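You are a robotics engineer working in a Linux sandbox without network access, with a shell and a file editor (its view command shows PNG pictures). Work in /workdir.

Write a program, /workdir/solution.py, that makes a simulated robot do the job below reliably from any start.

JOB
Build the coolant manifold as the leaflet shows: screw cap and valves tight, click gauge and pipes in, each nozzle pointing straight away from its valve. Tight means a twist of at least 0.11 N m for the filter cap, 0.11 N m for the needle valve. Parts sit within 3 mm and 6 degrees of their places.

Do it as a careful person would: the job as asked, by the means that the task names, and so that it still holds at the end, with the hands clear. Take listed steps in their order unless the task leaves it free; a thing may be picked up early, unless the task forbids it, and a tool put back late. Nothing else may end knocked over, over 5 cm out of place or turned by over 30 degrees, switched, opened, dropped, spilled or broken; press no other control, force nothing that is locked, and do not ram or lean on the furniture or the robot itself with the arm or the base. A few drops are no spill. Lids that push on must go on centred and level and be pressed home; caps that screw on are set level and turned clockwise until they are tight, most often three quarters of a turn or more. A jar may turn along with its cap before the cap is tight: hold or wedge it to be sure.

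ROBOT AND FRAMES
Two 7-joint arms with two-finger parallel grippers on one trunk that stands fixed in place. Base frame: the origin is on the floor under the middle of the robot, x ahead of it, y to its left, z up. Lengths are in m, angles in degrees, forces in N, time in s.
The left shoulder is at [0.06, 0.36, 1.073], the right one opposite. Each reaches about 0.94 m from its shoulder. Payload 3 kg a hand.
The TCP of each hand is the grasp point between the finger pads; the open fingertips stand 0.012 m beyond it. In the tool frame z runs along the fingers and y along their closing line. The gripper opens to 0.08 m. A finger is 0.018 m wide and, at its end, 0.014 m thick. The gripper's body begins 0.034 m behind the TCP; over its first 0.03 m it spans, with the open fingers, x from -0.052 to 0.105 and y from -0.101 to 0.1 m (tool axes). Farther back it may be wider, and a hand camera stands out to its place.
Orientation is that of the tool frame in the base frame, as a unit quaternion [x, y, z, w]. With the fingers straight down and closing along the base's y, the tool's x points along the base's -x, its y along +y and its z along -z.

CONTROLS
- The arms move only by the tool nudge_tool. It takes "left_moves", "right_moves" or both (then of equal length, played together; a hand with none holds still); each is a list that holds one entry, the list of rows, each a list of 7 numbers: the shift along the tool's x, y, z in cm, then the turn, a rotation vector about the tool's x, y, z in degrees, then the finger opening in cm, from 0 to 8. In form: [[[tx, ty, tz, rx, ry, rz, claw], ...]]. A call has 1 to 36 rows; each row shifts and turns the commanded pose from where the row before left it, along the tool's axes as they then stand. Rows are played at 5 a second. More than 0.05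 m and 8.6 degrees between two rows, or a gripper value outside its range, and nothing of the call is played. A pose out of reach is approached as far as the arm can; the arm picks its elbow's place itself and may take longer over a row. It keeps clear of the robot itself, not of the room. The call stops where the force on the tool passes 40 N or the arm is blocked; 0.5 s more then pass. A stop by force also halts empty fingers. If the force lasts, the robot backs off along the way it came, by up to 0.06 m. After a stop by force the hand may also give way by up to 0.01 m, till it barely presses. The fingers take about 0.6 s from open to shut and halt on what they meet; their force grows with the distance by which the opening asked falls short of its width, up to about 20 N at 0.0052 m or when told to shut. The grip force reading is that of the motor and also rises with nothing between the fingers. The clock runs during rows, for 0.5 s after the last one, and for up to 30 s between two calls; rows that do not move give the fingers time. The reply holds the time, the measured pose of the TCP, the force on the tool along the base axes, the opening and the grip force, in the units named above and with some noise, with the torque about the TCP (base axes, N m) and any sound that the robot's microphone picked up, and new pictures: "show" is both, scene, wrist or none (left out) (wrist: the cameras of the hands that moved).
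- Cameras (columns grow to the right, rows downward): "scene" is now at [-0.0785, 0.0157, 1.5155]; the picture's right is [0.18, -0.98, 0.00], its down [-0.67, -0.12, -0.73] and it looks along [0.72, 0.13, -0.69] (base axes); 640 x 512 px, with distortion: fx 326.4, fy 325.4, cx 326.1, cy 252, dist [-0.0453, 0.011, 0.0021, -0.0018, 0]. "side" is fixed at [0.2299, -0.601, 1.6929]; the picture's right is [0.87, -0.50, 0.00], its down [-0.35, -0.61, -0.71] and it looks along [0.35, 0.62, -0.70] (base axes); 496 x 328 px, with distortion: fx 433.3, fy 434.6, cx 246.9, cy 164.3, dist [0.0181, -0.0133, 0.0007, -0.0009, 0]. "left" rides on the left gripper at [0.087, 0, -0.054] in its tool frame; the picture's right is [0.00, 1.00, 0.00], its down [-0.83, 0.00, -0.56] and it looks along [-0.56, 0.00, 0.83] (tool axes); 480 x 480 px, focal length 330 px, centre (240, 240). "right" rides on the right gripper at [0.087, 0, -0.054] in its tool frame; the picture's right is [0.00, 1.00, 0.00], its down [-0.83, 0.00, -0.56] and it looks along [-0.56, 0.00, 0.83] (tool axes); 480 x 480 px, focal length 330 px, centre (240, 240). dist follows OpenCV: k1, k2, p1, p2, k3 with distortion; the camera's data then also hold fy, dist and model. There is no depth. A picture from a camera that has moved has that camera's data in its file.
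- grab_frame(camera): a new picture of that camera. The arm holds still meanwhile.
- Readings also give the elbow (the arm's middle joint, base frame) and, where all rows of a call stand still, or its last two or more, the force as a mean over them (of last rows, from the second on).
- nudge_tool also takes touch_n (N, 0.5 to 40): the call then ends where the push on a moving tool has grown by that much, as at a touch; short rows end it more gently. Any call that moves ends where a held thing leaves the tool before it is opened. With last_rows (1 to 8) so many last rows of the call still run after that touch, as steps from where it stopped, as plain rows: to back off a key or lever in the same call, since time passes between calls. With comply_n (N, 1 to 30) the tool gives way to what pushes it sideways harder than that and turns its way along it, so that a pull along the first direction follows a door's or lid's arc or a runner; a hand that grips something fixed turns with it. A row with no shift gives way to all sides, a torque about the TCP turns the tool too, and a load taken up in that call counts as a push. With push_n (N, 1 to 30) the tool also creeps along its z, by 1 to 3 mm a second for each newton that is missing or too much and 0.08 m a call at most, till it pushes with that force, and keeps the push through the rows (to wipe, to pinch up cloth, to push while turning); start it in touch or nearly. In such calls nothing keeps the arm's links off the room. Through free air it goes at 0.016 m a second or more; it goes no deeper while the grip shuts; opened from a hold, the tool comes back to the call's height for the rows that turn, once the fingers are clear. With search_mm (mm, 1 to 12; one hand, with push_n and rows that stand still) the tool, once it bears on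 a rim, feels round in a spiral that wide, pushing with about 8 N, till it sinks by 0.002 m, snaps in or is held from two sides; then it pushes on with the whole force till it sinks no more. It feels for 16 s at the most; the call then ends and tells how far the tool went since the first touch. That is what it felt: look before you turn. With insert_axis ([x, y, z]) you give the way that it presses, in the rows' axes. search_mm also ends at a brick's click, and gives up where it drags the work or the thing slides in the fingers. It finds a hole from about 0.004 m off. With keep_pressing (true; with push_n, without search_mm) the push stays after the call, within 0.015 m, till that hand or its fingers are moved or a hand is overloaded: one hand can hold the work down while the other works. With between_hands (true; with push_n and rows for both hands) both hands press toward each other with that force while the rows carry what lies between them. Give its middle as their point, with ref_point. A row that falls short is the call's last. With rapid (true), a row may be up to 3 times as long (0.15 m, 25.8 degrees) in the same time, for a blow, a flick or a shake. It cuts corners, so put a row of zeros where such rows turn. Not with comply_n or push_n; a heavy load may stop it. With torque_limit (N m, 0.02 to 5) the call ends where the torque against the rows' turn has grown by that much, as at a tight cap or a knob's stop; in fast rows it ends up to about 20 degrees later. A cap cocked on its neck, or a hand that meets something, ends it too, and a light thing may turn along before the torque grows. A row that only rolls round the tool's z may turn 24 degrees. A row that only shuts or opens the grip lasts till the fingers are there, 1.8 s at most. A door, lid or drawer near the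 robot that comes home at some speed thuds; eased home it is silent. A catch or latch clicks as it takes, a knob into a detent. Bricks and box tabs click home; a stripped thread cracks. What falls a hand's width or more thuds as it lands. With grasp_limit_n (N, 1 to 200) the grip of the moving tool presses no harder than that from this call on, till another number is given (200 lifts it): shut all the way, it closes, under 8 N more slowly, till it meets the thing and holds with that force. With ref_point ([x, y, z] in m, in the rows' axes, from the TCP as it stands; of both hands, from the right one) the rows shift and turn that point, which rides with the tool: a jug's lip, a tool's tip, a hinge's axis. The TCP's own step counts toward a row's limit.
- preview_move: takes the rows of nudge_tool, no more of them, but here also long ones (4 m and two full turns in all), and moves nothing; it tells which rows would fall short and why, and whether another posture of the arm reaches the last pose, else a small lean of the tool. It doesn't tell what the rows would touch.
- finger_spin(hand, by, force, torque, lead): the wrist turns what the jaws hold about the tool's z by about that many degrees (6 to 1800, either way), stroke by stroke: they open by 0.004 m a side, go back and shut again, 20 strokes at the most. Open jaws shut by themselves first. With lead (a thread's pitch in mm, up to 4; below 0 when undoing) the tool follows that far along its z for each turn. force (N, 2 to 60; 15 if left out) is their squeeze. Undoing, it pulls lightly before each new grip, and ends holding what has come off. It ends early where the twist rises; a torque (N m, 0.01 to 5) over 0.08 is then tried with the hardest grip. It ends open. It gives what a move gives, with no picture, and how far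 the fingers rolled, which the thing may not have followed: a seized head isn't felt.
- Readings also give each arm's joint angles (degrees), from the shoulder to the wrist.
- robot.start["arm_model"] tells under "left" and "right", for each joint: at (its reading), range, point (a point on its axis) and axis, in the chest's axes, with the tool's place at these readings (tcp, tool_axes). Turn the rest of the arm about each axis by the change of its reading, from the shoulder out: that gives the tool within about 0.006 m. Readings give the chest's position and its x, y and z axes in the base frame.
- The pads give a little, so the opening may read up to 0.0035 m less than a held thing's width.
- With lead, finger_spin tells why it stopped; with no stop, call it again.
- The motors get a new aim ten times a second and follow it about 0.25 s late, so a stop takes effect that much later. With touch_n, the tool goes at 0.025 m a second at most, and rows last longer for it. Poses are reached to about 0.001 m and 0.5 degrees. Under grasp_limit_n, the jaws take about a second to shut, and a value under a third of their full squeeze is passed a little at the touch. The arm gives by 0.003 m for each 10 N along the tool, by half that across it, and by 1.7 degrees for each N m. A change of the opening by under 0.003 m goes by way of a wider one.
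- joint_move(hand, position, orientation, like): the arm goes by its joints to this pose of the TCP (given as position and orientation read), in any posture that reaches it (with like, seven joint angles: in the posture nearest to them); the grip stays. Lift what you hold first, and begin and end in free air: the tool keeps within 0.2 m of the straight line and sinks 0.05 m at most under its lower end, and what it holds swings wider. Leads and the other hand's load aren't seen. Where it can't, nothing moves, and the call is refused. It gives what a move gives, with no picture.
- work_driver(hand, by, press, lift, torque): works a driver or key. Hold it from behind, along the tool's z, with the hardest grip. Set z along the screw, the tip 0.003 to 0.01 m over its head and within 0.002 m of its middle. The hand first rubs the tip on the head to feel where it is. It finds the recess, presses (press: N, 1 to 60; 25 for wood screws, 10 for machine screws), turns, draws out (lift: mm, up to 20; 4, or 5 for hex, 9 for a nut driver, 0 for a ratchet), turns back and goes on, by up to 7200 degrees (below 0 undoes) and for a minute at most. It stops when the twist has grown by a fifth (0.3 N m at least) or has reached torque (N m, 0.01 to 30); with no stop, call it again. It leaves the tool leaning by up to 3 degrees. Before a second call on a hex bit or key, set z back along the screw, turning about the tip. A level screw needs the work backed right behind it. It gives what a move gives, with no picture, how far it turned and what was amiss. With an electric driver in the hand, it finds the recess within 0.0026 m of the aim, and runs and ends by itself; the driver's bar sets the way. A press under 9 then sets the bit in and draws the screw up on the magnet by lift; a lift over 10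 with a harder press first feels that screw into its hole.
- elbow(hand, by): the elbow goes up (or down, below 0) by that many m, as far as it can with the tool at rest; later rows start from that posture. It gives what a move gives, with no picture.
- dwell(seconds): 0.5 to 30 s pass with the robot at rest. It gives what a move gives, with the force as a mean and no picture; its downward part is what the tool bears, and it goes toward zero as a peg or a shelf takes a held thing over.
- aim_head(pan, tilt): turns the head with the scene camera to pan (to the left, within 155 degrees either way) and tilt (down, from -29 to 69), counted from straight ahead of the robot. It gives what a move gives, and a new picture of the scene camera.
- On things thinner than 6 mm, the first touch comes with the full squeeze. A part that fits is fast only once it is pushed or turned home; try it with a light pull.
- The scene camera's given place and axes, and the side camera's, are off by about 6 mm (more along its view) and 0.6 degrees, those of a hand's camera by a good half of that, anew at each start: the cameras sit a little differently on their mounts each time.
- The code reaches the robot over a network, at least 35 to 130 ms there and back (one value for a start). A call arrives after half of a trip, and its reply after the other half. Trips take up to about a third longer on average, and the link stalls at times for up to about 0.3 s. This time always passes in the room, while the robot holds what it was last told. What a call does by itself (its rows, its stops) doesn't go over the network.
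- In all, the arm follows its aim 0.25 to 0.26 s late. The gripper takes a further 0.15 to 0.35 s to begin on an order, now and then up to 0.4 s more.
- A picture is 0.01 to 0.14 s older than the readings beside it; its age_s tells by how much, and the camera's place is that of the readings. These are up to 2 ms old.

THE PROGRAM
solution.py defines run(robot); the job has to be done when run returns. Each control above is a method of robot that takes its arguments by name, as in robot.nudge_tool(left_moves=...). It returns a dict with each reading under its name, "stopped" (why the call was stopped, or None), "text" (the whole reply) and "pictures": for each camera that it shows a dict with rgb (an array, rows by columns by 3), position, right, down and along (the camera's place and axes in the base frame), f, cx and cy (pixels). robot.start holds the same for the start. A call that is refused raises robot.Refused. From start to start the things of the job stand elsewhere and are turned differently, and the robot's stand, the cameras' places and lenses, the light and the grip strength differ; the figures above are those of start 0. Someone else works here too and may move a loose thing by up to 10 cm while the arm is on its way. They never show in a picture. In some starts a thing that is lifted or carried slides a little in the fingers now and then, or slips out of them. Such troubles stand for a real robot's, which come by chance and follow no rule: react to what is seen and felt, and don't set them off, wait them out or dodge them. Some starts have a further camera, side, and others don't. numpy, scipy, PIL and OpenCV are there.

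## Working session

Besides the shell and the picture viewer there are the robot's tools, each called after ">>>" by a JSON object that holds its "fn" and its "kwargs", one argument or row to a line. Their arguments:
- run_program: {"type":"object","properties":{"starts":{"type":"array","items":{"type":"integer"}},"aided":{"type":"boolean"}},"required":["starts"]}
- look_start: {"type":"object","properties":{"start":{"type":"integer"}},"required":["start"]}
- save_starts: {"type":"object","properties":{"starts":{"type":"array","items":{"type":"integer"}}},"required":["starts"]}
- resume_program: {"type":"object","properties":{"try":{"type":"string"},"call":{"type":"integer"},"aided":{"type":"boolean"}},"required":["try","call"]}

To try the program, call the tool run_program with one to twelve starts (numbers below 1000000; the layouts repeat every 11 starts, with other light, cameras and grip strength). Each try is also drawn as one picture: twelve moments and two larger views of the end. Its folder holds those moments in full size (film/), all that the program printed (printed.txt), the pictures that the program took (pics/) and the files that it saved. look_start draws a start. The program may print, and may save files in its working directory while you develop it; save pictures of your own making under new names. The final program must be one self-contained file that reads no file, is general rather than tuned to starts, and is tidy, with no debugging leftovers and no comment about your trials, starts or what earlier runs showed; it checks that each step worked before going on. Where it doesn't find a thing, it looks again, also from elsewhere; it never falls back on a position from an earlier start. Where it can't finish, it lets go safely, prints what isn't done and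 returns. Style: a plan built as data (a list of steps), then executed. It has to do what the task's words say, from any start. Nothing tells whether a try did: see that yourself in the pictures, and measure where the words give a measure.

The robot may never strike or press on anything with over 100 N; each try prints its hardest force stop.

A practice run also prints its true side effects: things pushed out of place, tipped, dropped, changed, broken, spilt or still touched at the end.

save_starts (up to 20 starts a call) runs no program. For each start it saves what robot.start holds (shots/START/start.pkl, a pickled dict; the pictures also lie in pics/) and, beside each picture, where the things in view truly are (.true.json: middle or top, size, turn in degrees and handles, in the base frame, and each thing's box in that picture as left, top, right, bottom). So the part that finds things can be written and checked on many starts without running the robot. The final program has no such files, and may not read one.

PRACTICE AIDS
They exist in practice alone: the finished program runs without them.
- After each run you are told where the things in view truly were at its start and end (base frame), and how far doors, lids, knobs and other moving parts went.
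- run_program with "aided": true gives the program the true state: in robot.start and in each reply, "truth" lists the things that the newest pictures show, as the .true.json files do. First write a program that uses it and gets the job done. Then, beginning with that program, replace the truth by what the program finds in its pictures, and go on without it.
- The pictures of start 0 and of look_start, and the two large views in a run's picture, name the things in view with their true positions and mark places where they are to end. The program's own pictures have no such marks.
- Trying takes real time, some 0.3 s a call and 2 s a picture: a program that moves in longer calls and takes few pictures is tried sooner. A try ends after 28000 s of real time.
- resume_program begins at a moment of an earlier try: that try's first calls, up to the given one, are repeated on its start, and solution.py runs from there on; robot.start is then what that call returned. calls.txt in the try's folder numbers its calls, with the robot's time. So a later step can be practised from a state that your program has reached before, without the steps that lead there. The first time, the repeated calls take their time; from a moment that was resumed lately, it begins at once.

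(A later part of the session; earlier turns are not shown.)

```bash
        """After a setback: notes what is still in the hand, frees the hand if it is empty, and finds the block."""
        arm = self.busy
        if not arm:
            return
        arm.play(arm.still(2))
        held = self.held
        if held and held.thing is self.bench.block:
            self.release_block()
        elif not held or arm.width < held.thing.kind.width - 3 * MM:
            self.let_go(arm, 5 * MM if not held else 0.0)
            if held:
                held.thing.frame = arm.tool @ held.frame
                self.find_part(held.thing)
        self.find_block()

    def do(self, step):
        setbacks = 0
        for _ in range(30):
            try:
                if setbacks < 0:
                    setbacks = -setbacks
                    self.recover()
                if self.advance(step):
                    return True
            except (Setback, self.robot.Refused) as trouble:
                print("  setback: %s" % trouble)
                setbacks = -abs(setbacks) - 1
                if setbacks < -4:
                    break
        return False


def run(robot):
    builder = Builder(robot)
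    builder.survey()
    for number, step in enumerate(PLAN):
        if not builder.do(step):
            print("Not done: " + "; ".join(step.title for step in PLAN[number:]))
            break
        print("Done: " + step.title)
    if builder.busy:
        builder.park(builder.busy)
E
cat > src/05_debug.py <<'E'
import pickle as _pickle, time as _time
_T0 = _time.time()
_ROBOT = [None]
def log(*items):
    out = []
    frames = [i for i in items if isinstance(i, np.ndarray) and i.shape == (4, 4)]
    for i in items:
        if isinstance(i, np.ndarray) and i.shape == (4, 4):
            out.append("[%.1f %.1f %.1f y%.1f t%.1f]" % (*(i[:3, 3] * 1000), heading(i[:3, 0]), angle_between(i[:3, 2], UP)))
        elif isinstance(i, (float, np.floating)): out.append("%.4g" % i)
        elif isinstance(i, np.ndarray): out.append(str(i.round(4).tolist()))
        else: out.append(str(i))
    with open("log.txt", "a") as f: f.write("%4d %s\n" % (_time.time() - _T0, " ".join(out)))
def dump(tag, arm, part, frame, view=None):
    if view is None:
        if tag != "closed": return
        view = arm.look()
    with open("dump.pkl", "ab") as f:
        _pickle.dump(dict(tag=tag, side=arm.side, kind=part.kind.name, frame=frame, tool=view.tool, mount=arm.mount, gap=view.gap, sunk=part.sunk), f)


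E
python - <<'E'
s=open('/workdir/src/50_build.py').read()
s=s.replace('''                print("  setback: %s" % trouble)
''','''                print("  setback: %s" % trouble)
                log("SETBACK", trouble)
''').replace('''        print("Done: " + step.title)
''','''        log("Done: " + step.title)
''')
open('/workdir/src/50_build.py','w').write(s)
E
sh build.sh; cp sol.py solution.py; cat > /tmp/t5.py <<'E'
import sys; sys.path.insert(0,'/workdir')
from dev import *
out=[]
for L in range(11):
    b=fake_bench(L); b.unknown=.045; t=time.time(); G=b.block_goals(PLAN); t1=time.time()-t
    stay=G[0][0] is b.block.frame
    P=None if stay else b.plan_carry(G)
    if P:
        g,goal,n=P; f=goal@inverse(g.tool)@b.block.frame
        print(L,'t %.1f %.1f'%(t1,time.time()-t),f[:2,3].round(3),round(heading(f[:3,0])),n,'best %.1f cost %.1f'%(G[0][2],g.cost),g.arm.side,lean_of(g.tool).round(),b.block_costs(f[None],PLAN)[0].round(1))
    elif stay: f=b.block.frame; print(L,'stay',G[0][1:])
    else:
        g,goal=b.plan_pull(); f=shifted(b.block.frame,(goal-g.tool)[:3,3]); print(L,'pull',g.cost,g.arm.side,(inverse(b.block.frame)@g.tool).round(2),time.time()-t)
    out.append(plot(b,[(carry(f,BLOCK.points),(0,255,255))]+[(carry(f@seat(s,s.home),s.part.points),(0,0,255)) for s in PLAN[6:]]))
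mont(out,'/workdir/pics/m1.png',4,1)
E
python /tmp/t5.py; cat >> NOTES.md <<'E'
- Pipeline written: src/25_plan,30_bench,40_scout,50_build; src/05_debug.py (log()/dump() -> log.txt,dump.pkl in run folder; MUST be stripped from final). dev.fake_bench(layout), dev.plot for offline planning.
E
```

```text
0 t 4.8 5.7 [0.725 0.045] 30 3 best 13.4 cost 15.2 left 15.0 [0.  0.  0.4 1.1 inf 0.2 inf inf inf]
1 t 5.2 5.7 [ 0.609 -0.014] -90 9 best 6.6 cost 7.1 left 0.0 [0.  0.1 0.  0.2 0.7 0.  0.9 0.  0. ]
2 t 4.1 8.9 [ 0.717 -0.113] 120 1 best 14.4 cost 17.6 left 30.0 [1.1 1.1 5.4 1.8 0.6 2.3 inf inf inf]
3 t 3.3 3.6 [0.7   0.103] -150 9 best 10.9 cost 11.3 left 15.0 [2.6 1.  0.1 0.  0.  0.3 1.4 0.  0.1]
4 t 4.3 4.7 [0.65  0.078] 90 9 best 5.6 cost 5.6 left 0.0 [0.  0.  0.  0.  0.  0.  1.  0.2 0.2]
5 t 4.4 4.7 [ 0.605 -0.451] 45 9 best 4.7 cost 5.2 right 15.0 [0. 0. 0. 0. 0. 0. 0. 0. 0.]
6 t 3.8 4.1 [0.692 0.174] 106 9 best 7.5 cost 7.9 left 15.0 [0.2 1.7 0.  0.  0.  0.  0.3 0.6 0.3]
7 pull 3.941052539555063 left [[ 0.87 -0.   -0.5   0.04]
 [-0.07 -0.99 -0.12 -0.  ]
 [-0.5   0.14 -0.86  0.03]
 [ 0.    0.    0.    1.  ]] 4.3717310428619385
8 t 4.9 5.3 [0.667 0.078] 90 9 best 9.2 cost 9.5 left 0.0 [0.1 0.1 0.  0.  0.  0.  1.2 0.6 1.3]
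9 t 5.9 6.4 [ 0.609 -0.03 ] 90 9 best 8.2 cost 8.7 left 0.0 [0.  0.5 0.  0.  0.  0.1 1.4 0.  0. ]
10 t 4.4 4.9 [ 0.625 -0.155] 90 9 best 9.7 cost 10.5 left 15.0 [0.8 0.2 1.  0.5 0.2 1.1 1.1 0.  0. ]
```

```bash
cd /workdir; ls; wc -l src/*.py; cat build.sh; cat src/00_head.py src/05_debug.py src/10_arm.py
```

```text
__pycache__
ba.py
build.sh
dev.py
geo.py
lib.py
mont.py
pics
pp.sh
runs
shots
sol.py
solution.py
src
start0
  108 src/00_head.py
   21 src/05_debug.py
  156 src/10_arm.py
  166 src/15_shapes.py
  296 src/20_view.py
   26 src/25_plan.py
  361 src/30_bench.py
  207 src/40_scout.py
  364 src/50_build.py
 1705 total
cat src/*.py > sol.py
"""Builds the coolant manifold of the leaflet with two arms and their hand cameras.

Lengths are in metres and angles in degrees. A pose is a 4 x 4 matrix in the base frame.
"""
import itertools
import math
from collections import namedtuple

import cv2
import numpy as np
from scipy import ndimage
from scipy.optimize import least_squares
from scipy.spatial.transform import Rotation

MM = 0.001
AHEAD, LEFT, UP = np.eye(3)
TABLE_Z = 0.74
TABLE_SIZE = (0.70, 1.20)


class Setback(Exception):
    """A step did not work; the robot can look again and try once more."""


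# ---------------------------------------------------------------- geometry

def unit(v):
    v = np.asarray(v, float)
    return v / np.maximum(np.linalg.norm(v, axis=-1, keepdims=True), 1e-12)


def wrap(angle):
    return (angle + 180.0) % 360.0 - 180.0


def ramp(value, low, high):
    return np.clip((value - low) / (high - low), 0.0, 1.0)


def heading(v):
    v = np.asarray(v)
    return np.degrees(np.arctan2(v[..., 1], v[..., 0]))


def toward(angle):
    a = np.radians(angle)
    return np.stack([np.cos(a), np.sin(a), np.zeros_like(a)], -1)


def turn(axis, angle):
    """Rotation matrices about an axis, for one angle or many."""
    vector = np.radians(angle)[..., None] * np.asarray(axis, float)
    return Rotation.from_rotvec(vector.reshape(-1, 3)).as_matrix().reshape(vector.shape[:-1] + (3, 3))


def pose(place=(0, 0, 0), axes=np.eye(3)):
    place, axes = np.asarray(place, float), np.asarray(axes, float)
    out = np.zeros(np.broadcast_shapes(place.shape[:-1], axes.shape[:-2]) + (4, 4))
    out[..., :3, :3], out[..., :3, 3], out[..., 3, 3] = axes, place, 1
    return out


def inverse(frame):
    axes = np.swapaxes(frame[..., :3, :3], -1, -2)
    return pose(-(axes @ frame[..., :3, 3:])[..., 0], axes)


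def carry(frame, points):
    """Points given in a frame (or in each of many), as seen from outside."""
    points = np.asarray(points, float)
    if points.ndim == 1:
        return frame[..., :3, :3] @ points + frame[..., :3, 3]
    return points @ np.swapaxes(frame[..., :3, :3], -1, -2) + frame[..., None, :3, 3]


def shifted(frame, shift):
    return pose(frame[..., :3, 3] + shift, frame[..., :3, :3])


def raised(frame, height):
    return shifted(frame, UP * max(0.0, height - frame[2, 3]))


def combinations(*values):
    return [grid.ravel() for grid in np.meshgrid(*(np.asarray(v, float) for v in values), indexing="ij")]


def angle_between(a, b):
    return np.degrees(np.arccos(np.clip(np.sum(unit(a) * unit(b), -1), -1, 1)))


def swing(a, b):
    """The shortest rotation that takes direction a to direction b."""
    return turn(unit(np.cross(a, b)), angle_between(a, b))


def hand_axes(yaw, lean=0.0, lean_to=None):
    """Fingers down with the camera facing yaw, then leaning toward lean_to (or yaw)."""
    side = toward(np.asarray(yaw if lean_to is None else lean_to, float) - 90.0)
    return turn(side, np.asarray(lean, float)) @ turn(UP, np.asarray(yaw, float)) @ np.diag([-1.0, 1.0, -1.0])


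def split_axes(axes):
    """The inverse of hand_axes: the lean as a rotation vector, and the yaw."""
    lean = swing(-UP, axes[:3, 2])
    return Rotation.from_matrix(lean).as_rotvec(), float(heading(-(lean.T @ axes[:3, 0])))


import pickle as _pickle, time as _time
_T0 = _time.time()
_ROBOT = [None]
def log(*items):
    out = []
    frames = [i for i in items if isinstance(i, np.ndarray) and i.shape == (4, 4)]
    for i in items:
        if isinstance(i, np.ndarray) and i.shape == (4, 4):
            out.append("[%.1f %.1f %.1f y%.1f t%.1f]" % (*(i[:3, 3] * 1000), heading(i[:3, 0]), angle_between(i[:3, 2], UP)))
        elif isinstance(i, (float, np.floating)): out.append("%.4g" % i)
        elif isinstance(i, np.ndarray): out.append(str(i.round(4).tolist()))
        else: out.append(str(i))
    with open("log.txt", "a") as f: f.write("%4d %s\n" % (_time.time() - _T0, " ".join(out)))
def dump(tag, arm, part, frame, view=None):
    if view is None:
        if tag != "closed": return
        view = arm.look()
    with open("dump.pkl", "ab") as f:
        _pickle.dump(dict(tag=tag, side=arm.side, kind=part.kind.name, frame=frame, tool=view.tool, mount=arm.mount, gap=view.gap, sunk=part.sunk), f)


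# ---------------------------------------------------------------- the arms

CAMERA_MOUNT = pose([0.087, 0, -0.054], np.array([[0, -0.8264, -0.5631], [1, 0, 0], [0, -0.5631, 0.8264]]))
OPEN = 80 * MM


class Kinematics:
    """Tells which poses an arm reaches with its elbow up, and how easily."""

    def __init__(self, start, side):
        model = start["arm_model"][side]
        chest = pose(start["chest position"], np.array(start["chest axes"]).T)
        self.rest = np.array(model["at"], float)
        self.limits = np.array(model["range"], float)
        self.points = carry(chest, model["point"])
        self.axes = unit(model["axis"]) @ chest[:3, :3].T
        u, _, v = np.linalg.svd(np.array(model["tool_axes"]).T)
        self.tool = chest @ pose(model["tcp"], u @ v)
        self.shoulder = self.points[0]
        self.roll_sign = np.sign(self.axes[6, 2])

    def bearing(self, place):
        return heading(place - self.shoulder)

    def forward(self, joints):
        frame = pose(np.zeros((len(joints), 3)))
        points, axes = [], []
        for point, axis, change in zip(self.points, self.axes, (joints - self.rest).T):
            points.append(carry(frame, point))
            axes.append(frame[:, :3, :3] @ axis)
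            spin = turn(axis, change)
            frame = frame @ pose(point - spin @ point, spin)
        return frame @ self.tool, np.stack(points, 1), np.stack(axes, 1)

    def roll(self, yaw, place):
        """The yaw with the whole turns that the wrist's range asks for."""
        middle = self.bearing(place) + self.roll_sign * self.limits[6].mean()
        return middle + wrap(yaw - middle)

    def solve(self, goals):
        """Joint angles for each goal, and whether they reach it."""
        place = goals[:, :3, 3]
        bearing = self.bearing(place)
        level = swing(goals[:, :3, 2], -UP) @ goals[:, :3, :3]
        joints = np.tile([0.0, 30.0, 0.0, 100.0, 0.0, 50.0, 0.0], (len(goals), 1))
        joints[:, 0] = bearing * np.sign(self.axes[0, 2])
        joints[:, 6] = self.roll_sign * (self.roll(heading(-level[:, :, 0]), place) - bearing)
        ease = np.array([1.0, 1.0, 0.3, 1.0, 1.0, 1.0, 1.0])
        for _ in range(25):
            joints = np.clip(joints, self.limits[:, 0] + 3, self.limits[:, 1] - 3)
            tool, points, axes = self.forward(joints)
            twist = Rotation.from_matrix(goals[:, :3, :3] @ np.swapaxes(tool[:, :3, :3], 1, 2)).as_rotvec()
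            miss = np.concatenate([place - tool[:, :3, 3], 0.3 * twist], 1)
            jac = np.concatenate([np.cross(axes, tool[:, None, :3, 3] - points), 0.3 * axes], 2)
            weighted = jac * ease[:, None]
            step = weighted @ np.linalg.solve(np.swapaxes(jac, 1, 2) @ weighted + 2e-4 * np.eye(6), miss[..., None])
            step = np.degrees(step[..., 0])
            joints = joints + step / np.maximum(1, np.abs(step).max(1, keepdims=True) / 20)
        return joints, np.linalg.norm(miss, axis=1) < 1 * MM, points

    def strain(self, goals, room_needed=6.0):
        """0 for a comfortable pose, about 1 near a limit, infinite out of reach."""
        goals = np.asarray(goals).reshape(-1, 4, 4)
        strain = np.full(len(goals), np.inf)
        off_wrist = goals[:, :3, 3] - 0.207 * goals[:, :3, 2] - self.shoulder
        near = np.flatnonzero(np.linalg.norm(off_wrist, axis=1) < 0.81)
        if len(near):
            joints, reached, points = self.solve(goals[near])
            room = np.minimum(joints - self.limits[:, 0], self.limits[:, 1] - joints)
            stretch = np.linalg.norm(points[:, 4] - self.shoulder, axis=1)
            cost = (np.clip(1 - room / 30, 0, 1) ** 2).sum(1) + np.clip((stretch - 0.66) / 0.05, 0, None) ** 2
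            cost += (joints[:, 2] / 90) ** 2 + (joints[:, 4] / 90) ** 2
            strain[near] = np.where(reached & (stretch < 0.711) & (room.min(1) > room_needed), cost, np.inf)
        return strain


class Arm:
    """Moves one hand and keeps track of its readings."""

    def __init__(self, robot, side):
        self.robot, self.side = robot, side
        self.model = Kinematics(robot.start, side)
        self.mount = CAMERA_MOUNT.copy()
        self.opening = OPEN
        self.heard = ""
        self.note(robot.start)

    def note(self, reply):
        side = self.side
        self.reply = reply
        self.tool = pose(reply[side + "_position"], Rotation.from_quat(reply[side + "_orientation"]).as_matrix())
        self.width = reply[side + "_width"]
        self.force = np.array(reply.get(side + "_mean force", reply[side + "_force"]))
        self.heard += " " + str(reply.get("heard", ""))
        return reply

    def play(self, rows, **options):
        """Plays rows; returns why they were stopped, or None."""
        for first in range(0, len(rows), 36):
            reply = self.note(self.robot.nudge_tool(**{self.side + "_moves": [rows[first:first + 36]]}, **options))
            if reply["stopped"]:
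                return reply["stopped"]
            if self.side + " hand out of reach" in reply["text"]:
                return "out of reach"
        return None

    def still(self, count):
        return [[0.0] * 6 + [float(self.opening * 100)] for _ in range(count)]

    def between(self, start, goal, step, twist=8.0):
        """Poses on the straight way to the goal, rolling the way round that the wrist allows."""
        (lean0, yaw0), (lean1, yaw1) = split_axes(start), split_axes(goal)
        roll = self.model.roll(yaw1, goal[:3, 3]) - self.model.roll(yaw0, start[:3, 3])
        if abs(wrap(roll)) < 12:
            roll = wrap(roll)
        span = math.hypot(np.degrees(np.linalg.norm(lean1 - lean0)), roll)
        count = max(1, math.ceil(np.linalg.norm(goal[:3, 3] - start[:3, 3]) / step), math.ceil(span * 1.15 / twist))
        share = np.arange(1, count + 1)[:, None] / count
        axes = Rotation.from_rotvec(lean0 + share * (lean1 - lean0)).as_matrix() @ hand_axes(yaw0 + share[:, 0] * roll)
        return pose(start[:3, 3] + share * (goal[:3, 3] - start[:3, 3]), axes)

    def rows(self, way, step, twist=8.0):
        rows, last = [], self.tool
        for goal in way:
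            for point in self.between(last, goal, step, twist):
                change = inverse(last) @ point
                spin = np.degrees(Rotation.from_matrix(change[:3, :3]).as_rotvec())
                rows.append([float(v) for v in (*change[:3, 3] * 100, *spin, self.opening * 100)])
                last = point
        return rows

    def move(self, *way, step=0.035, twist=8.0, **options):
        """Goes through the poses in turn and comes to rest."""
        stopped = self.play(self.rows(way, step, twist) + self.still(2), **options)
        if stopped:
            raise Setback("the %s arm stopped: %s" % (self.side, stopped))

    def settle(self, goal, within=0.6 * MM, tries=6):
        """Corrects the pose until it reads right."""
        for _ in range(tries):
            miss = goal[:3, 3] - self.tool[:3, 3]
            twist = np.degrees(Rotation.from_matrix(goal[:3, :3].T @ self.tool[:3, :3]).magnitude())
            if np.linalg.norm(miss * [1, 1, 0.6]) < within and twist < 0.8:
                return
            self.move(goal, step=0.01)

    def grip(self, opening):
        self.opening = min(opening, OPEN)
        self.play(self.still(2))
        return self.width

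    def look(self):
        picture = self.robot.grab_frame(camera=self.side)["pictures"][self.side]
        return View(picture, self)
```

```bash
cd /workdir; cat src/15_shapes.py src/20_view.py
```

```text
# ---------------------------------------------------------------- what the things look like

HUES = {"red": (-3, 16), "copper": (-37, 16), "brass": (-74, 18), "blue": (122, 30)}
COLOURS = list(HUES) + ["white", "steel"]
WHITE = COLOURS.index("white")


class Shape:
    """Round rods of one colour each, and the outline of a flat top with its holes.

    A rod is a row of its two ends, its radius and its colour. A mark is a row of a point on an
    outline and the direction to its brighter side.
    """

    def __init__(self, rods=(), marks=()):
        self.rods = np.array(rods, float).reshape(-1, 8)
        self.marks = np.array(marks, float).reshape(-1, 6)
        self.ends = self.rods[:, :6].reshape(-1, 2, 3)
        self.radius, self.colour = self.rods[:, 6], self.rods[:, 7].astype(int)
        self.length = np.linalg.norm(self.ends[:, 1] - self.ends[:, 0], axis=1)
        self.axis = unit(self.ends[:, 1] - self.ends[:, 0])

    def __add__(self, other):
        return Shape(np.vstack([self.rods, other.rods]), np.vstack([self.marks, other.marks]))

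    def placed(self, frame):
        return Shape(np.hstack([carry(frame, self.ends).reshape(-1, 6), self.rods[:, 6:]]),
                     np.hstack([carry(frame, self.marks[:, :3]), self.marks[:, 3:] @ frame[:3, :3].T]))

    def above(self, height):
        """What shows of an upright shape that is sunk to this height."""
        rods = self.rods[self.ends[:, :, 2].max(1) > height + 0.1 * MM].copy()
        rods[:, 2] = np.maximum(rods[:, 2], height)
        return Shape(rods)

    def rims(self, spacing):
        """Points round the ends of the rods, each with its tangent and its rod."""
        rows = [np.zeros((0, 7))]
        for index, (ends, axis, radius) in enumerate(zip(self.ends, self.axis, self.radius)):
            count = int(np.clip(2 * np.pi * radius / spacing, 8, 90))
            spokes = toward(np.arange(count) * 360.0 / count) @ swing(UP + 1e-6 * AHEAD, axis).T
            rows += [np.c_[end + radius * spokes, np.cross(axis, spokes), [index] * count] for end in ends]
        return np.vstack(rows)

    def flanks(self, eye, spacing):
        """Likewise the lines along which an eye's rays graze the rods."""
        rows = [np.zeros((0, 7))]
        for index, (ends, axis, radius) in enumerate(zip(self.ends, self.axis, self.radius)):
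            off = eye - ends[0] - axis * (axis @ (eye - ends[0]))
            near = min(1.0, radius / np.linalg.norm(off))
            count = max(1, round(self.length[index] / spacing * np.linalg.norm(off) / np.linalg.norm(eye - ends[0])))
            line = ends[0] + (np.arange(count)[:, None] + 0.5) / count * (ends[1] - ends[0])
            for side in (-1, 1):
                spoke = near * unit(off) + side * math.sqrt(1 - near * near) * np.cross(axis, unit(off))
                rows.append(np.c_[line + radius * spoke, [axis] * count, [index] * count])
        return np.vstack(rows)

    def cast(self, eye, rays):
        """The first rod that each ray meets, or -1."""
        if not len(self.rods):
            return np.full(len(rays), -1)
        start = eye - self.ends[:, 0]
        height, climb = np.sum(start * self.axis, 1), rays @ self.axis.T + 1e-9
        a = np.maximum(1 - climb ** 2, 1e-9)
        b = rays @ start.T - height * climb
        square = b * b - a * (np.sum(start * start, 1) - height ** 2 - self.radius ** 2)
        root = np.sqrt(np.maximum(square, 0))
        caps = np.stack([-height / climb, (self.length - height) / climb])
        enter, leave = np.maximum((-b - root) / a, caps.min(0)), np.minimum((-b + root) / a, caps.max(0))
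        hit = (square > 0) & (enter < leave) & (enter > 0)
        return np.where(hit.any(1), np.where(hit, enter, np.inf).argmin(1), -1)

    def skin(self, spacing=5 * MM):
        """Points all over the rods, for keeping clear of them."""
        rims = self.rims(spacing)
        points = [self.ends.reshape(-1, 3)]
        for index, length in enumerate(self.length):
            low, high = np.split(rims[rims[:, 6] == index, :3], 2)
            points += [low + share * (high - low) for share in np.linspace(0, 1, 2 + int(length / (2 * spacing)))]
        return np.vstack(points)


def rod(start, end, diameter, colour):
    return [*np.multiply(start, MM), *np.multiply(end, MM), diameter / 2 * MM, COLOURS.index(colour)]


def stack(*layers):
    """Rods on one upright axis, each given as bottom, top, diameter (in mm) and colour."""
    return Shape([rod((0, 0, low), (0, 0, high), diameter, colour) for low, high, diameter, colour in layers])


def pipe_shape(height):
    """A stem with a collar, a bend toward x, and the nozzle."""
    arm, bend = height - 6.0, 17.0
    angles = np.radians(np.linspace(0, 90, 6))
    way = [(0, 0, 29)] + [(bend * (1 - math.cos(a)), 0, arm - bend * (1 - math.sin(a))) for a in angles] + [(38, 0, arm)]
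    return (stack((0, 20, 7.6, "copper"), (20, 29, 12.8, "brass"))
            + Shape([rod(a, b, 8, "copper") for a, b in zip(way, way[1:])])
            + Shape([rod((38, 0, arm), (44, 0, arm), 11, "brass"), rod((44, 0, arm), (53.5, 0, arm), 6.5, "brass")]))


def hole_marks(place, diameter):
    spokes = toward(np.arange(0, 360, 15.0))
    return Shape(marks=np.hstack([place + spokes * diameter / 2, spokes]))


def plate_marks(size):
    rows = []
    for across, along in ((0, 1), (1, 0)):
        for spot in np.arange(-size[along] / 2 + 8 * MM, size[along] / 2 - 6 * MM, 6 * MM):
            for side in (-1, 1):
                normal = np.eye(3)[across] * side
                rows.append([*(normal * size[across] / 2 + np.eye(3)[along] * spot + UP * size[2]), *-normal])
    return Shape(marks=rows)


class Part:
    """A kind of part. Its frame lies at the middle of its foot, z up its axis.

    rests tells for each tilt at which it can rest on the table which of its rods catches the eye.
    grip is the point where the pads take it, and width is the opening that then reads (in mm).
    """

    def __init__(self, name, shape, rests, grip, width):
        self.name, self.shape, self.grip, self.width = name, shape, np.multiply(grip, MM), width * MM
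        self.points = shape.skin()
        self.box = np.array([self.points.min(0), self.points.max(0)])
        self.bent = "pipe" in name
        self.rests = [(pose([0, 0, TABLE_Z - (self.points @ turn(AHEAD, tilt)[2]).min()], turn(AHEAD, tilt)), key)
                      for tilt, key in rests.items()]


class Plate:
    """A kind of flat, bright thing. Its frame lies on the table under its middle."""

    def __init__(self, name, size, on_top=Shape(), beside=Shape()):
        self.name, self.size = name, np.array(size) * MM
        self.shape = plate_marks(self.size) + on_top
        xs, ys = (np.linspace(-half, half, int(half / (4 * MM))) for half in self.size[:2] / 2)
        top = np.stack(np.meshgrid(xs, ys, self.size[2:]), -1).reshape(-1, 3)
        self.points = np.vstack([top, plate_marks(self.size * [1, 1, 0.5]).marks[:, :3], (on_top + beside).skin()])
        self.box = np.array([self.points.min(0) * [1, 1, 0], self.points.max(0)])


VALVE = Part("needle valve", stack((0, 10, 8.3, "brass"), (10, 18.5, 16.8, "brass"), (18.5, 23.5, 7, "steel"),
                                   (23.5, 36.6, 20.4, "red")), {0: 3, 82: 3, 180: 3}, (0, 0, 30), 20.1)
GAUGE = Part("pressure gauge", stack((0, 12, 8, "brass"), (12, 32, 14.8, "brass"), (32, 51.6, 40, "steel"),
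                                     (51.6, 52, 39, "white")), {0: 3, 64: 1, 90: 1, 180: 1}, (0, 0, 44), 39.2)
STRAINER = Part("gauze strainer", stack((0, 4, 22.5, "white"), (4, 43, 21, "steel"), (43, 48, 21.6, "white")),
                {0: 2, 90: 1}, (0, 0, 43), 21.6)
CAP = Part("filter cap", stack((0, 31.5, 38.4, "blue")), {0: 0, 90: 0}, (0, 0, 22), 37.6)
SHORT, MIDDLE, TALL = (Part(name + " nozzle pipe", pipe_shape(height), {90: 1, -90: 1}, (4, 0, height - 13), 7.2)
                       for name, height in (("short", 76), ("middle", 100), ("tall", 126)))

BLOCK_BALANCE = -2.0
BLOCK = Plate("manifold block", (230, 64, 30), Shape([rod((-90, 0, 30), (-90, 0, 37.5), 29, "brass")]),
              Shape([rod((-115, 0, 15), (-146, 0, 15), 15, "brass")]))
PIPE_HOLDER = Plate("pipe holder", (170, 70, 27))
VALVE_HOLDER = Plate("valve holder", (200, 60, 20))
HOLES = {(x, y): hole_marks(np.array([x, y, 29.3]) * MM, 10.5 * MM if y > 0 else 8.6 * MM)
         for x, y in [(-40, 0)] + [(x, y) for x in (3, 50, 97) for y in (18, -18)]}


DIAL_GREEN, DIAL_RED = 64.0, -25.0


# ---------------------------------------------------------------- pictures

class View:
    """One picture with its camera. A hand camera's place follows the arm's calibration."""

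    def __init__(self, picture, arm=None):
        u, _, v = np.linalg.svd(np.array([picture["right"], picture["down"], picture["along"]], float).T)
        self.given = pose(picture["position"], u @ v)
        self.focal = np.array([picture["f"], picture.get("fy", picture["f"])], float)
        self.middle = np.array([picture["cx"], picture["cy"]], float)
        self.distortion = picture.get("dist")
        self.arm = arm
        self.tool = self.given @ inverse(CAMERA_MOUNT)
        self.gap = arm.width if arm else None
        logs = np.log(cv2.GaussianBlur(np.asarray(picture["rgb"]).astype(np.float32), (0, 0), 0.6) + 12)
        red, blue = (tint - np.median(tint) for tint in (logs[..., 0] - logs[..., 1], logs[..., 2] - logs[..., 1]))
        hue, chroma = np.degrees(np.arctan2(blue, red)), np.hypot(red, blue)
        self.grey = logs.mean(2)
        self.tone = np.dstack([self.grey, red, blue])
        self.maps = [ramp(chroma, 0.1, 0.55) * ramp(half - abs(wrap(hue - mid)), -4, 4) for mid, half in HUES.values()]
        self.maps.append(ramp(self.grey - np.percentile(self.grey, 35), 0.1, 0.9) * ramp(chroma, 0.3, 0.15))
        self.tints = np.dstack(self.maps[:WHITE])

    @property
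    def camera(self):
        return self.tool @ self.arm.mount if self.arm else self.given

    def project(self, points, camera=None):
        camera = self.camera if camera is None else camera
        seen = (np.asarray(points) - camera[:3, 3]) @ camera[:3, :3]
        flat = seen[..., :2] / np.maximum(seen[..., 2:], 1e-3)
        if self.distortion is not None:
            k1, k2, p1, p2, _ = self.distortion
            x, y = np.clip(flat[..., 0], -2, 2), np.clip(flat[..., 1], -2, 2)
            r2 = x * x + y * y
            gain = 1 + k1 * r2 + k2 * r2 * r2
            flat = np.stack([x * gain + 2 * p1 * x * y + p2 * (r2 + 2 * x * x),
                             y * gain + p1 * (r2 + 2 * y * y) + 2 * p2 * x * y], -1)
        return flat * self.focal + self.middle

    def rays(self, pixels):
        flat = (pixels - self.middle) / self.focal
        return unit(np.concatenate([flat, np.ones_like(flat[..., :1])], -1)) @ self.camera[:3, :3].T

    def sees(self, points):
        """Whether points lie in the picture and not behind a finger."""
        pixels = self.project(points)
        seen = np.all((pixels > 3) & (pixels < np.array(self.grey.shape[::-1]) - 4), -1)
        if self.arm:
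            eye = self.arm.mount[:3, 3]
            way = (points - self.tool[:3, 3]) @ self.tool[:3, :3] - eye
            for face in (10 * MM, -10 * MM):
                share = (face - eye[0]) / np.minimum(way[..., 0], -1e-6)
                aside = abs(eye[1] + share * way[..., 1]) > self.gap / 2 + np.where(self.gap < 0.06, 1.5, -3) * MM
                seen &= ~((share < 1) & aside & (eye[2] + share * way[..., 2] < 15 * MM))
        return seen


def sample(image, pixels):
    """The image's values at any array of pixel positions, interpolated."""
    flat = np.clip(pixels.reshape(-1, 2), -9, 9999)
    grid = np.zeros((len(flat) // 512 + 1, 512, 2), np.float32)
    grid.reshape(-1, 2)[:len(flat)] = flat
    values = cv2.remap(image, grid, None, cv2.INTER_LINEAR, borderMode=cv2.BORDER_REPLICATE)
    return values.reshape((-1,) + image.shape[2:])[:len(flat)].reshape(pixels.shape[:-1] + image.shape[2:])


def blend(views, colour, points):
    """How well points show a colour, as a mean over the views that see them, the nearer ones first."""
    total, weight = 0.0, 1e-9
    for view in views:
        share = view.sees(points) / np.sum((points - view.camera[:3, 3]) ** 2, -1)
        total, weight = total + share * sample(view.maps[colour], view.project(points)), weight + share
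    return total / weight


# ---------------------------------------------------------------- fitting a shape to the edges in pictures

def match_edges(shape, frame, view, reach):
    """The shape's edges in view, and where within reach the picture shows each of them and how clearly."""
    shape, eye = shape.placed(frame), view.camera[:3, 3]
    pixel = np.linalg.norm(frame[:3, 3] - eye) / view.focal[0]
    marks = np.c_[shape.marks[:, :3], np.cross(UP, shape.marks[:, 3:]), np.full(len(shape.marks), -1)]
    edges = np.vstack([shape.rims(3 * pixel), shape.flanks(eye, 3 * pixel), marks])
    edges = edges[view.sees(edges[:, :3])]
    points, owner = edges[:, :3], edges[:, 6].astype(int)
    pixels = view.project(points)
    normal = unit(view.project(points + 0.1 * MM * edges[:, 3:6]) - pixels)[:, ::-1] * [-1, 1]
    front, back = (shape.cast(eye, view.rays(pixels + side * normal)) for side in (1.2, -1.2))
    colours = np.append(shape.colour, -1)
    keep = np.where(owner < 0, (front < 0) & (back < 0),
                    ((front == owner) | (back == owner)) & (colours[front] != colours[back]))
    points, owner, pixels, normal = points[keep], owner[keep], pixels[keep], normal[keep]
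    tint = (colours[front[keep], None] == np.arange(WHITE)) * 1.0 - (colours[back[keep], None] == np.arange(WHITE))
    span = max(2.5, reach / pixel)
    offsets = np.arange(-math.ceil(span) - 1, math.ceil(span) + 1.1, 0.5)
    line = pixels[:, None] + offsets[:, None] * normal[:, None]
    light = np.exp(sample(view.grey, line))
    shade = 3 * ndimage.gaussian_filter1d(light / light.mean(1, keepdims=True), 1.0, order=1, mode="nearest")
    hue = 2 * ndimage.gaussian_filter1d(np.sum(sample(view.tints, line) * tint[:, None], 2), 1.0, order=1, mode="nearest")
    rise = np.where(tint.any(1)[:, None], hue, np.where(owner[:, None] < 0, shade, abs(shade)))
    crest = (rise[:, 1:-1] >= rise[:, :-2]) & (rise[:, 1:-1] > rise[:, 2:])
    merit = np.sqrt(np.maximum(rise[:, 1:-1], 0)) * crest * np.exp(-(offsets[1:-1] / span) ** 2)
    rows, best = np.arange(len(rise)), merit.argmax(1) + 1
    before, top, after = (rise[rows, best + step] for step in (-1, 0, 1))
    offset = offsets[best] + 0.25 * np.clip((after - before) / np.maximum(2 * top - before - after, 1e-6), -1, 1)
    clear = ramp(top, 0.03, 0.13) * (merit.max(1) > 0)
    return carry(inverse(frame), points), pixels + offset[:, None] * normal, normal, clear


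def fit_shape(shape, frame, views, freedom, reaches=(4, 2, 1), axes=np.eye(3), pivot=(0, 0, 0)):
    """Moves a shape onto its edges. Returns its frame and the share of its edges that are there.

    freedom says how far it is likely to be off, in mm along the axes and in degrees about them.
    """
    free = np.flatnonzero(freedom)
    scale = np.multiply(freedom, [MM] * 3 + [math.pi / 180] * 3)[free]
    start, centre = frame, carry(frame, pivot)

    def moved(guess):
        change = np.zeros(6)
        change[free] = guess * scale
        spin = Rotation.from_rotvec(axes @ change[3:]).as_matrix()
        return pose(centre + axes @ change[:3] - spin @ centre, spin) @ start

    def misses(guess):
        frame = moved(guess)
        return np.concatenate([np.sum((view.project(carry(frame, points)) - pixels) * normal, 1)
                               for view, (points, pixels, normal, _) in zip(views, matches)])

    guess = np.zeros(len(free))
    for reach in reaches:
        matches = [match_edges(shape, moved(guess), view, reach * MM) for view in views]
        clear = np.concatenate([match[3] for match in matches])
        if clear.sum() < 8:
            return start, 0.0
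        miss = misses(guess)
        jacobian = np.stack([misses(guess + 1e-3 * step) - miss for step in np.eye(len(free))], 1) / 1e-3
        step = np.zeros(len(free))
        for slack in np.array([2.0, 1.2, 0.7, 0.5, 0.4, 0.4]) * max(1.5, reach):
            weight = clear / (1 + ((miss + jacobian @ step) / slack) ** 2) ** 2 * min(4.0, 200 / clear.sum())
            step = -np.linalg.solve(jacobian.T * weight @ jacobian + np.eye(len(free)), jacobian.T * weight @ miss + guess)
        guess = guess + step
    slack = np.concatenate([np.full(len(match[3]), max(1.2, 0.7 * MM * view.focal[0] / np.linalg.norm(view.camera[:3, 3] - centre)))
                            for view, match in zip(views, matches)])
    return moved(guess), float(np.sum(clear * np.exp(-(misses(guess) / slack) ** 2)) / (len(clear) + 4))


# ---------------------------------------------------------------- finding things

class Patch:
    """A level grid of places to search, given by its middle frame and its half sizes."""

    def __init__(self, frame, halves, cell=2.5 * MM):
        self.frame, self.cell = frame, cell
        xs, ys = (np.arange(-half, half, cell) for half in halves)
        self.places = carry(frame, np.stack(np.meshgrid(xs, ys, [0.0], indexing="ij"), -1)[:, :, 0])

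    def at(self, height):
        return self.places * [1, 1, 0] + height * UP

    def contrast(self, image, halves, band, yaw=None):
        """The image just inside an outline, less the image just outside; the outline is round without a yaw."""
        count = int((np.hypot(*halves) + band) / self.cell) + 1
        spots = np.stack(np.mgrid[-count:count + 1, -count:count + 1], -1) * self.cell
        if yaw is None:
            out = np.linalg.norm(spots, axis=-1) - halves[0]
        else:
            out = np.max(abs(spots @ (self.frame[:3, :3].T @ turn(UP, yaw))[:2, :2]) - halves, -1)
        inside, outside = (ramp(band / 2 - abs(out + side * band / 2), -self.cell / 2, self.cell / 2) for side in (1, -1))
        return cv2.filter2D(np.float32(image), -1, inside / inside.sum() - outside / outside.sum(),
                            borderType=cv2.BORDER_CONSTANT)

    def peaks(self, score, apart, count, least):
        top = (score == ndimage.maximum_filter(score, int(apart / self.cell) * 2 + 1)) & (score > least)
        return [tuple(spot) for spot in np.argwhere(top)[np.argsort(-score[top])[:count]]]

    def rectangles(self, image, size, band, yaws, count):
        """The frames of the brightest rectangles of a size."""
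        best, best_yaw = np.full(image.shape, -np.inf), np.zeros(image.shape)
        for yaw in yaws:
            score = self.contrast(image, np.array(size[:2]) / 2, band, yaw)
            best_yaw[score > best] = yaw
            best = np.maximum(best, score)
        return [pose(self.at(TABLE_Z)[spot], turn(UP, best_yaw[spot])) for spot in self.peaks(best, 0.03, count, 0.12)]


def find_table(view):
    """The frame of the table top's middle, x pointing away, and points on the leaflet that stands on it."""
    patch = Patch(pose([0.6, 0, TABLE_Z]), (1.1, 1.4), 8 * MM)
    tone = sample(cv2.blur(view.tone, (3, 3)), view.project(patch.places))
    column, row = view.middle.astype(int)
    tone -= np.median(view.tone[row - 35:row + 35, column - 110:column + 110], (0, 1))
    alike = np.exp(-np.sum((tone / [0.25, 0.05, 0.05]) ** 2, -1)) * view.sees(patch.places)
    found = patch.rectangles(alike, TABLE_SIZE, 0.05, np.arange(-80, 80.1, 1.0), 1)
    if not found:
        raise Setback("the table is not in sight")
    local = carry(inverse(found[0]), patch.places)[..., :2]
    bright = np.all(abs(local) < np.array(TABLE_SIZE) / 2 - 0.02, -1) & (tone[..., 0] > 0.35)
    sheets, count = ndimage.label(ndimage.binary_opening(ndimage.binary_fill_holes(bright),
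                                                         np.hypot(*np.mgrid[-7:8, -7:8]) < 7.3))
    at_back = np.bincount(sheets[(local[..., 0] > 0.1) & (abs(local[..., 1]) < 0.4)], minlength=count + 2)[1:]
    if not at_back.any():
        return found[0], np.zeros((0, 3))
    hull = cv2.convexHull(np.float32(patch.places[sheets == at_back.argmax() + 1][:, :2]))[:, 0]
    outline = np.vstack([np.linspace(a, b, 2 + int(np.linalg.norm(b - a) / 0.01)) for a, b in zip(hull, np.roll(hull, 1, 0))])
    return found[0], np.c_[outline, np.full(len(outline), TABLE_Z)]


def near_views(views, place, count=3):
    views = [view for view in views if view.sees(place)]
    return sorted(views, key=lambda view: np.linalg.norm(view.camera[:3, 3] - place))[:count]


def find_plates(plate, shape, views, patch):
    """Places where a plate may lie, each with the share of its edges that are there, the best first."""
    image = blend(views, WHITE, patch.at(TABLE_Z + plate.size[2]))
    found = []
    for frame in patch.rectangles(image, plate.size, 8 * MM, np.arange(0, 180, 3.0), 4):
        for flip in (0, 180) if plate is BLOCK else (0,):
            for view in near_views(views, carry(frame, UP * plate.size[2]), 2):
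                found.append(fit_shape(shape, frame @ pose(axes=turn(UP, flip)), [view], [20, 20, 0, 0, 0, 8], (8, 5, 3, 2, 1)))
    return sorted(found, key=lambda hit: -hit[1])


def best_turned(shape, frames, views):
    """Of many frames, the one in which the rods lie best on their colours."""
    along = sum(blend(views, min(colour, WHITE), carry(frames, np.linspace(*ends, 7)[1:-1])).mean(1) * length
                for ends, colour, length in zip(shape.ends, shape.colour, shape.length))
    return frames[np.argmax(along)]


def find_parts(part, views, patch, rests, count=5):
    """Likewise for a part that rests in one of the given ways."""
    found = []
    for rest, key in rests:
        middle, radius = part.shape.ends[key].mean(0), part.shape.radius[key]
        places = patch.at(carry(rest, middle)[2])
        score = patch.contrast(blend(views, min(part.shape.colour[key], WHITE), places), [radius * 1.1, 0], radius)
        lying = abs(rest[2, 2]) < 0.99
        for spot in patch.peaks(score, radius, count, 0.1):
            near = near_views(views, places[spot])
            if near:
                turns = pose(places[spot], turn(UP, np.arange(0, 360 if lying else 1, 5.0)))
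                frame = best_turned(part.shape, turns @ shifted(rest, -carry(rest, middle)), near)
                found.append(fit_shape(part.shape, frame, near, [8, 8, 0, 0, 0, 15 * lying], (5, 3, 2, 1), pivot=middle))
    return sorted(found, key=lambda hit: -hit[1])


def find_pipes(kinds, holder, views):
    """The frame and quality of each kind of pipe, in whichever of the holder's holes it stands."""
    fits = {}
    for kind, x in itertools.product(kinds, (-55, 0, 55)):
        shape = kind.shape.above(20 * MM)
        frames = holder @ pose(np.array([x, 0, 6]) * MM, turn(UP, np.arange(0, 360, 4.0)))
        fits[kind, x] = fit_shape(shape, best_turned(shape, frames, views), views, [4, 4, 1, 2, 2, 8], (5, 3, 2, 1, 1))
    holes = max(itertools.permutations((-55, 0, 55), len(kinds)), key=lambda xs: sum(fits[pair][1] for pair in zip(kinds, xs)))
    return [fits[pair] for pair in zip(kinds, holes)]


def sight_block(shape, frame, view):
    """Points of the block and their pixels, free of the camera's calibration; None if it isn't clear."""
    frame, _ = fit_shape(shape, frame, [view], [20, 20, 0, 0, 0, 8], (8, 5, 3, 2))
    frame, quality = fit_shape(shape, frame, [view], [8, 8, 8, 2, 2, 2], (2, 1, 1))
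    points = np.array([(x, y, 30) for x, y in [*HOLES, (-90, 0)]]) * MM
    points = points[view.sees(carry(frame, points))]
    return (view, points, view.project(carry(frame, points))) if quality > 0.5 and len(points) > 4 else None


def fit_mount(groups):
    """The hand camera's true mount, from groups of sightings with the block at rest in each group."""
    def mount(guess):
        return CAMERA_MOUNT @ pose(guess[:3] * 3 * MM, Rotation.from_rotvec(np.radians(guess[3:6] * 0.4)).as_matrix())

    def misses(guess):
        out = [guess[:6]]
        for (frame, sightings), (x, y, yaw) in zip(groups, guess[6:].reshape(-1, 3)):
            frame = frame @ pose([x * MM, y * MM, 0], turn(UP, yaw))
            out += [(view.project(carry(frame, points), view.tool @ mount(guess)) - pixels).ravel() / 0.3
                    for view, points, pixels in sightings]
        return np.concatenate(out)

    result = least_squares(misses, np.zeros(6 + 3 * len(groups)), loss="soft_l1", f_scale=2)
    return mount(result.x), 0.3 * np.sqrt(np.mean(result.fun[6:] ** 2))


def read_dial(frame, views):
    """The gauge's frame turned to its dial, which the green and the red arc of the scale give away."""
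    angles = np.arange(0, 360, 1.0)
    ring = toward(angles)[:, None] * np.linspace(10, 15, 6)[:, None] * MM + GAUGE.box[1, 2] * UP
    tint = sum(sample(view.tone, view.project(carry(frame, ring)))[..., 1].mean(1) for view in views)
    arcs = [ramp(20 - abs(wrap(angles - yaw - DIAL_RED)), -3, 3) - ramp(45 - abs(wrap(angles - yaw - DIAL_GREEN)), -3, 3)
            for yaw in angles]
    return frame @ pose(axes=turn(UP, angles[np.argmax(np.array(arcs) @ (tint - tint.mean()))]))
```

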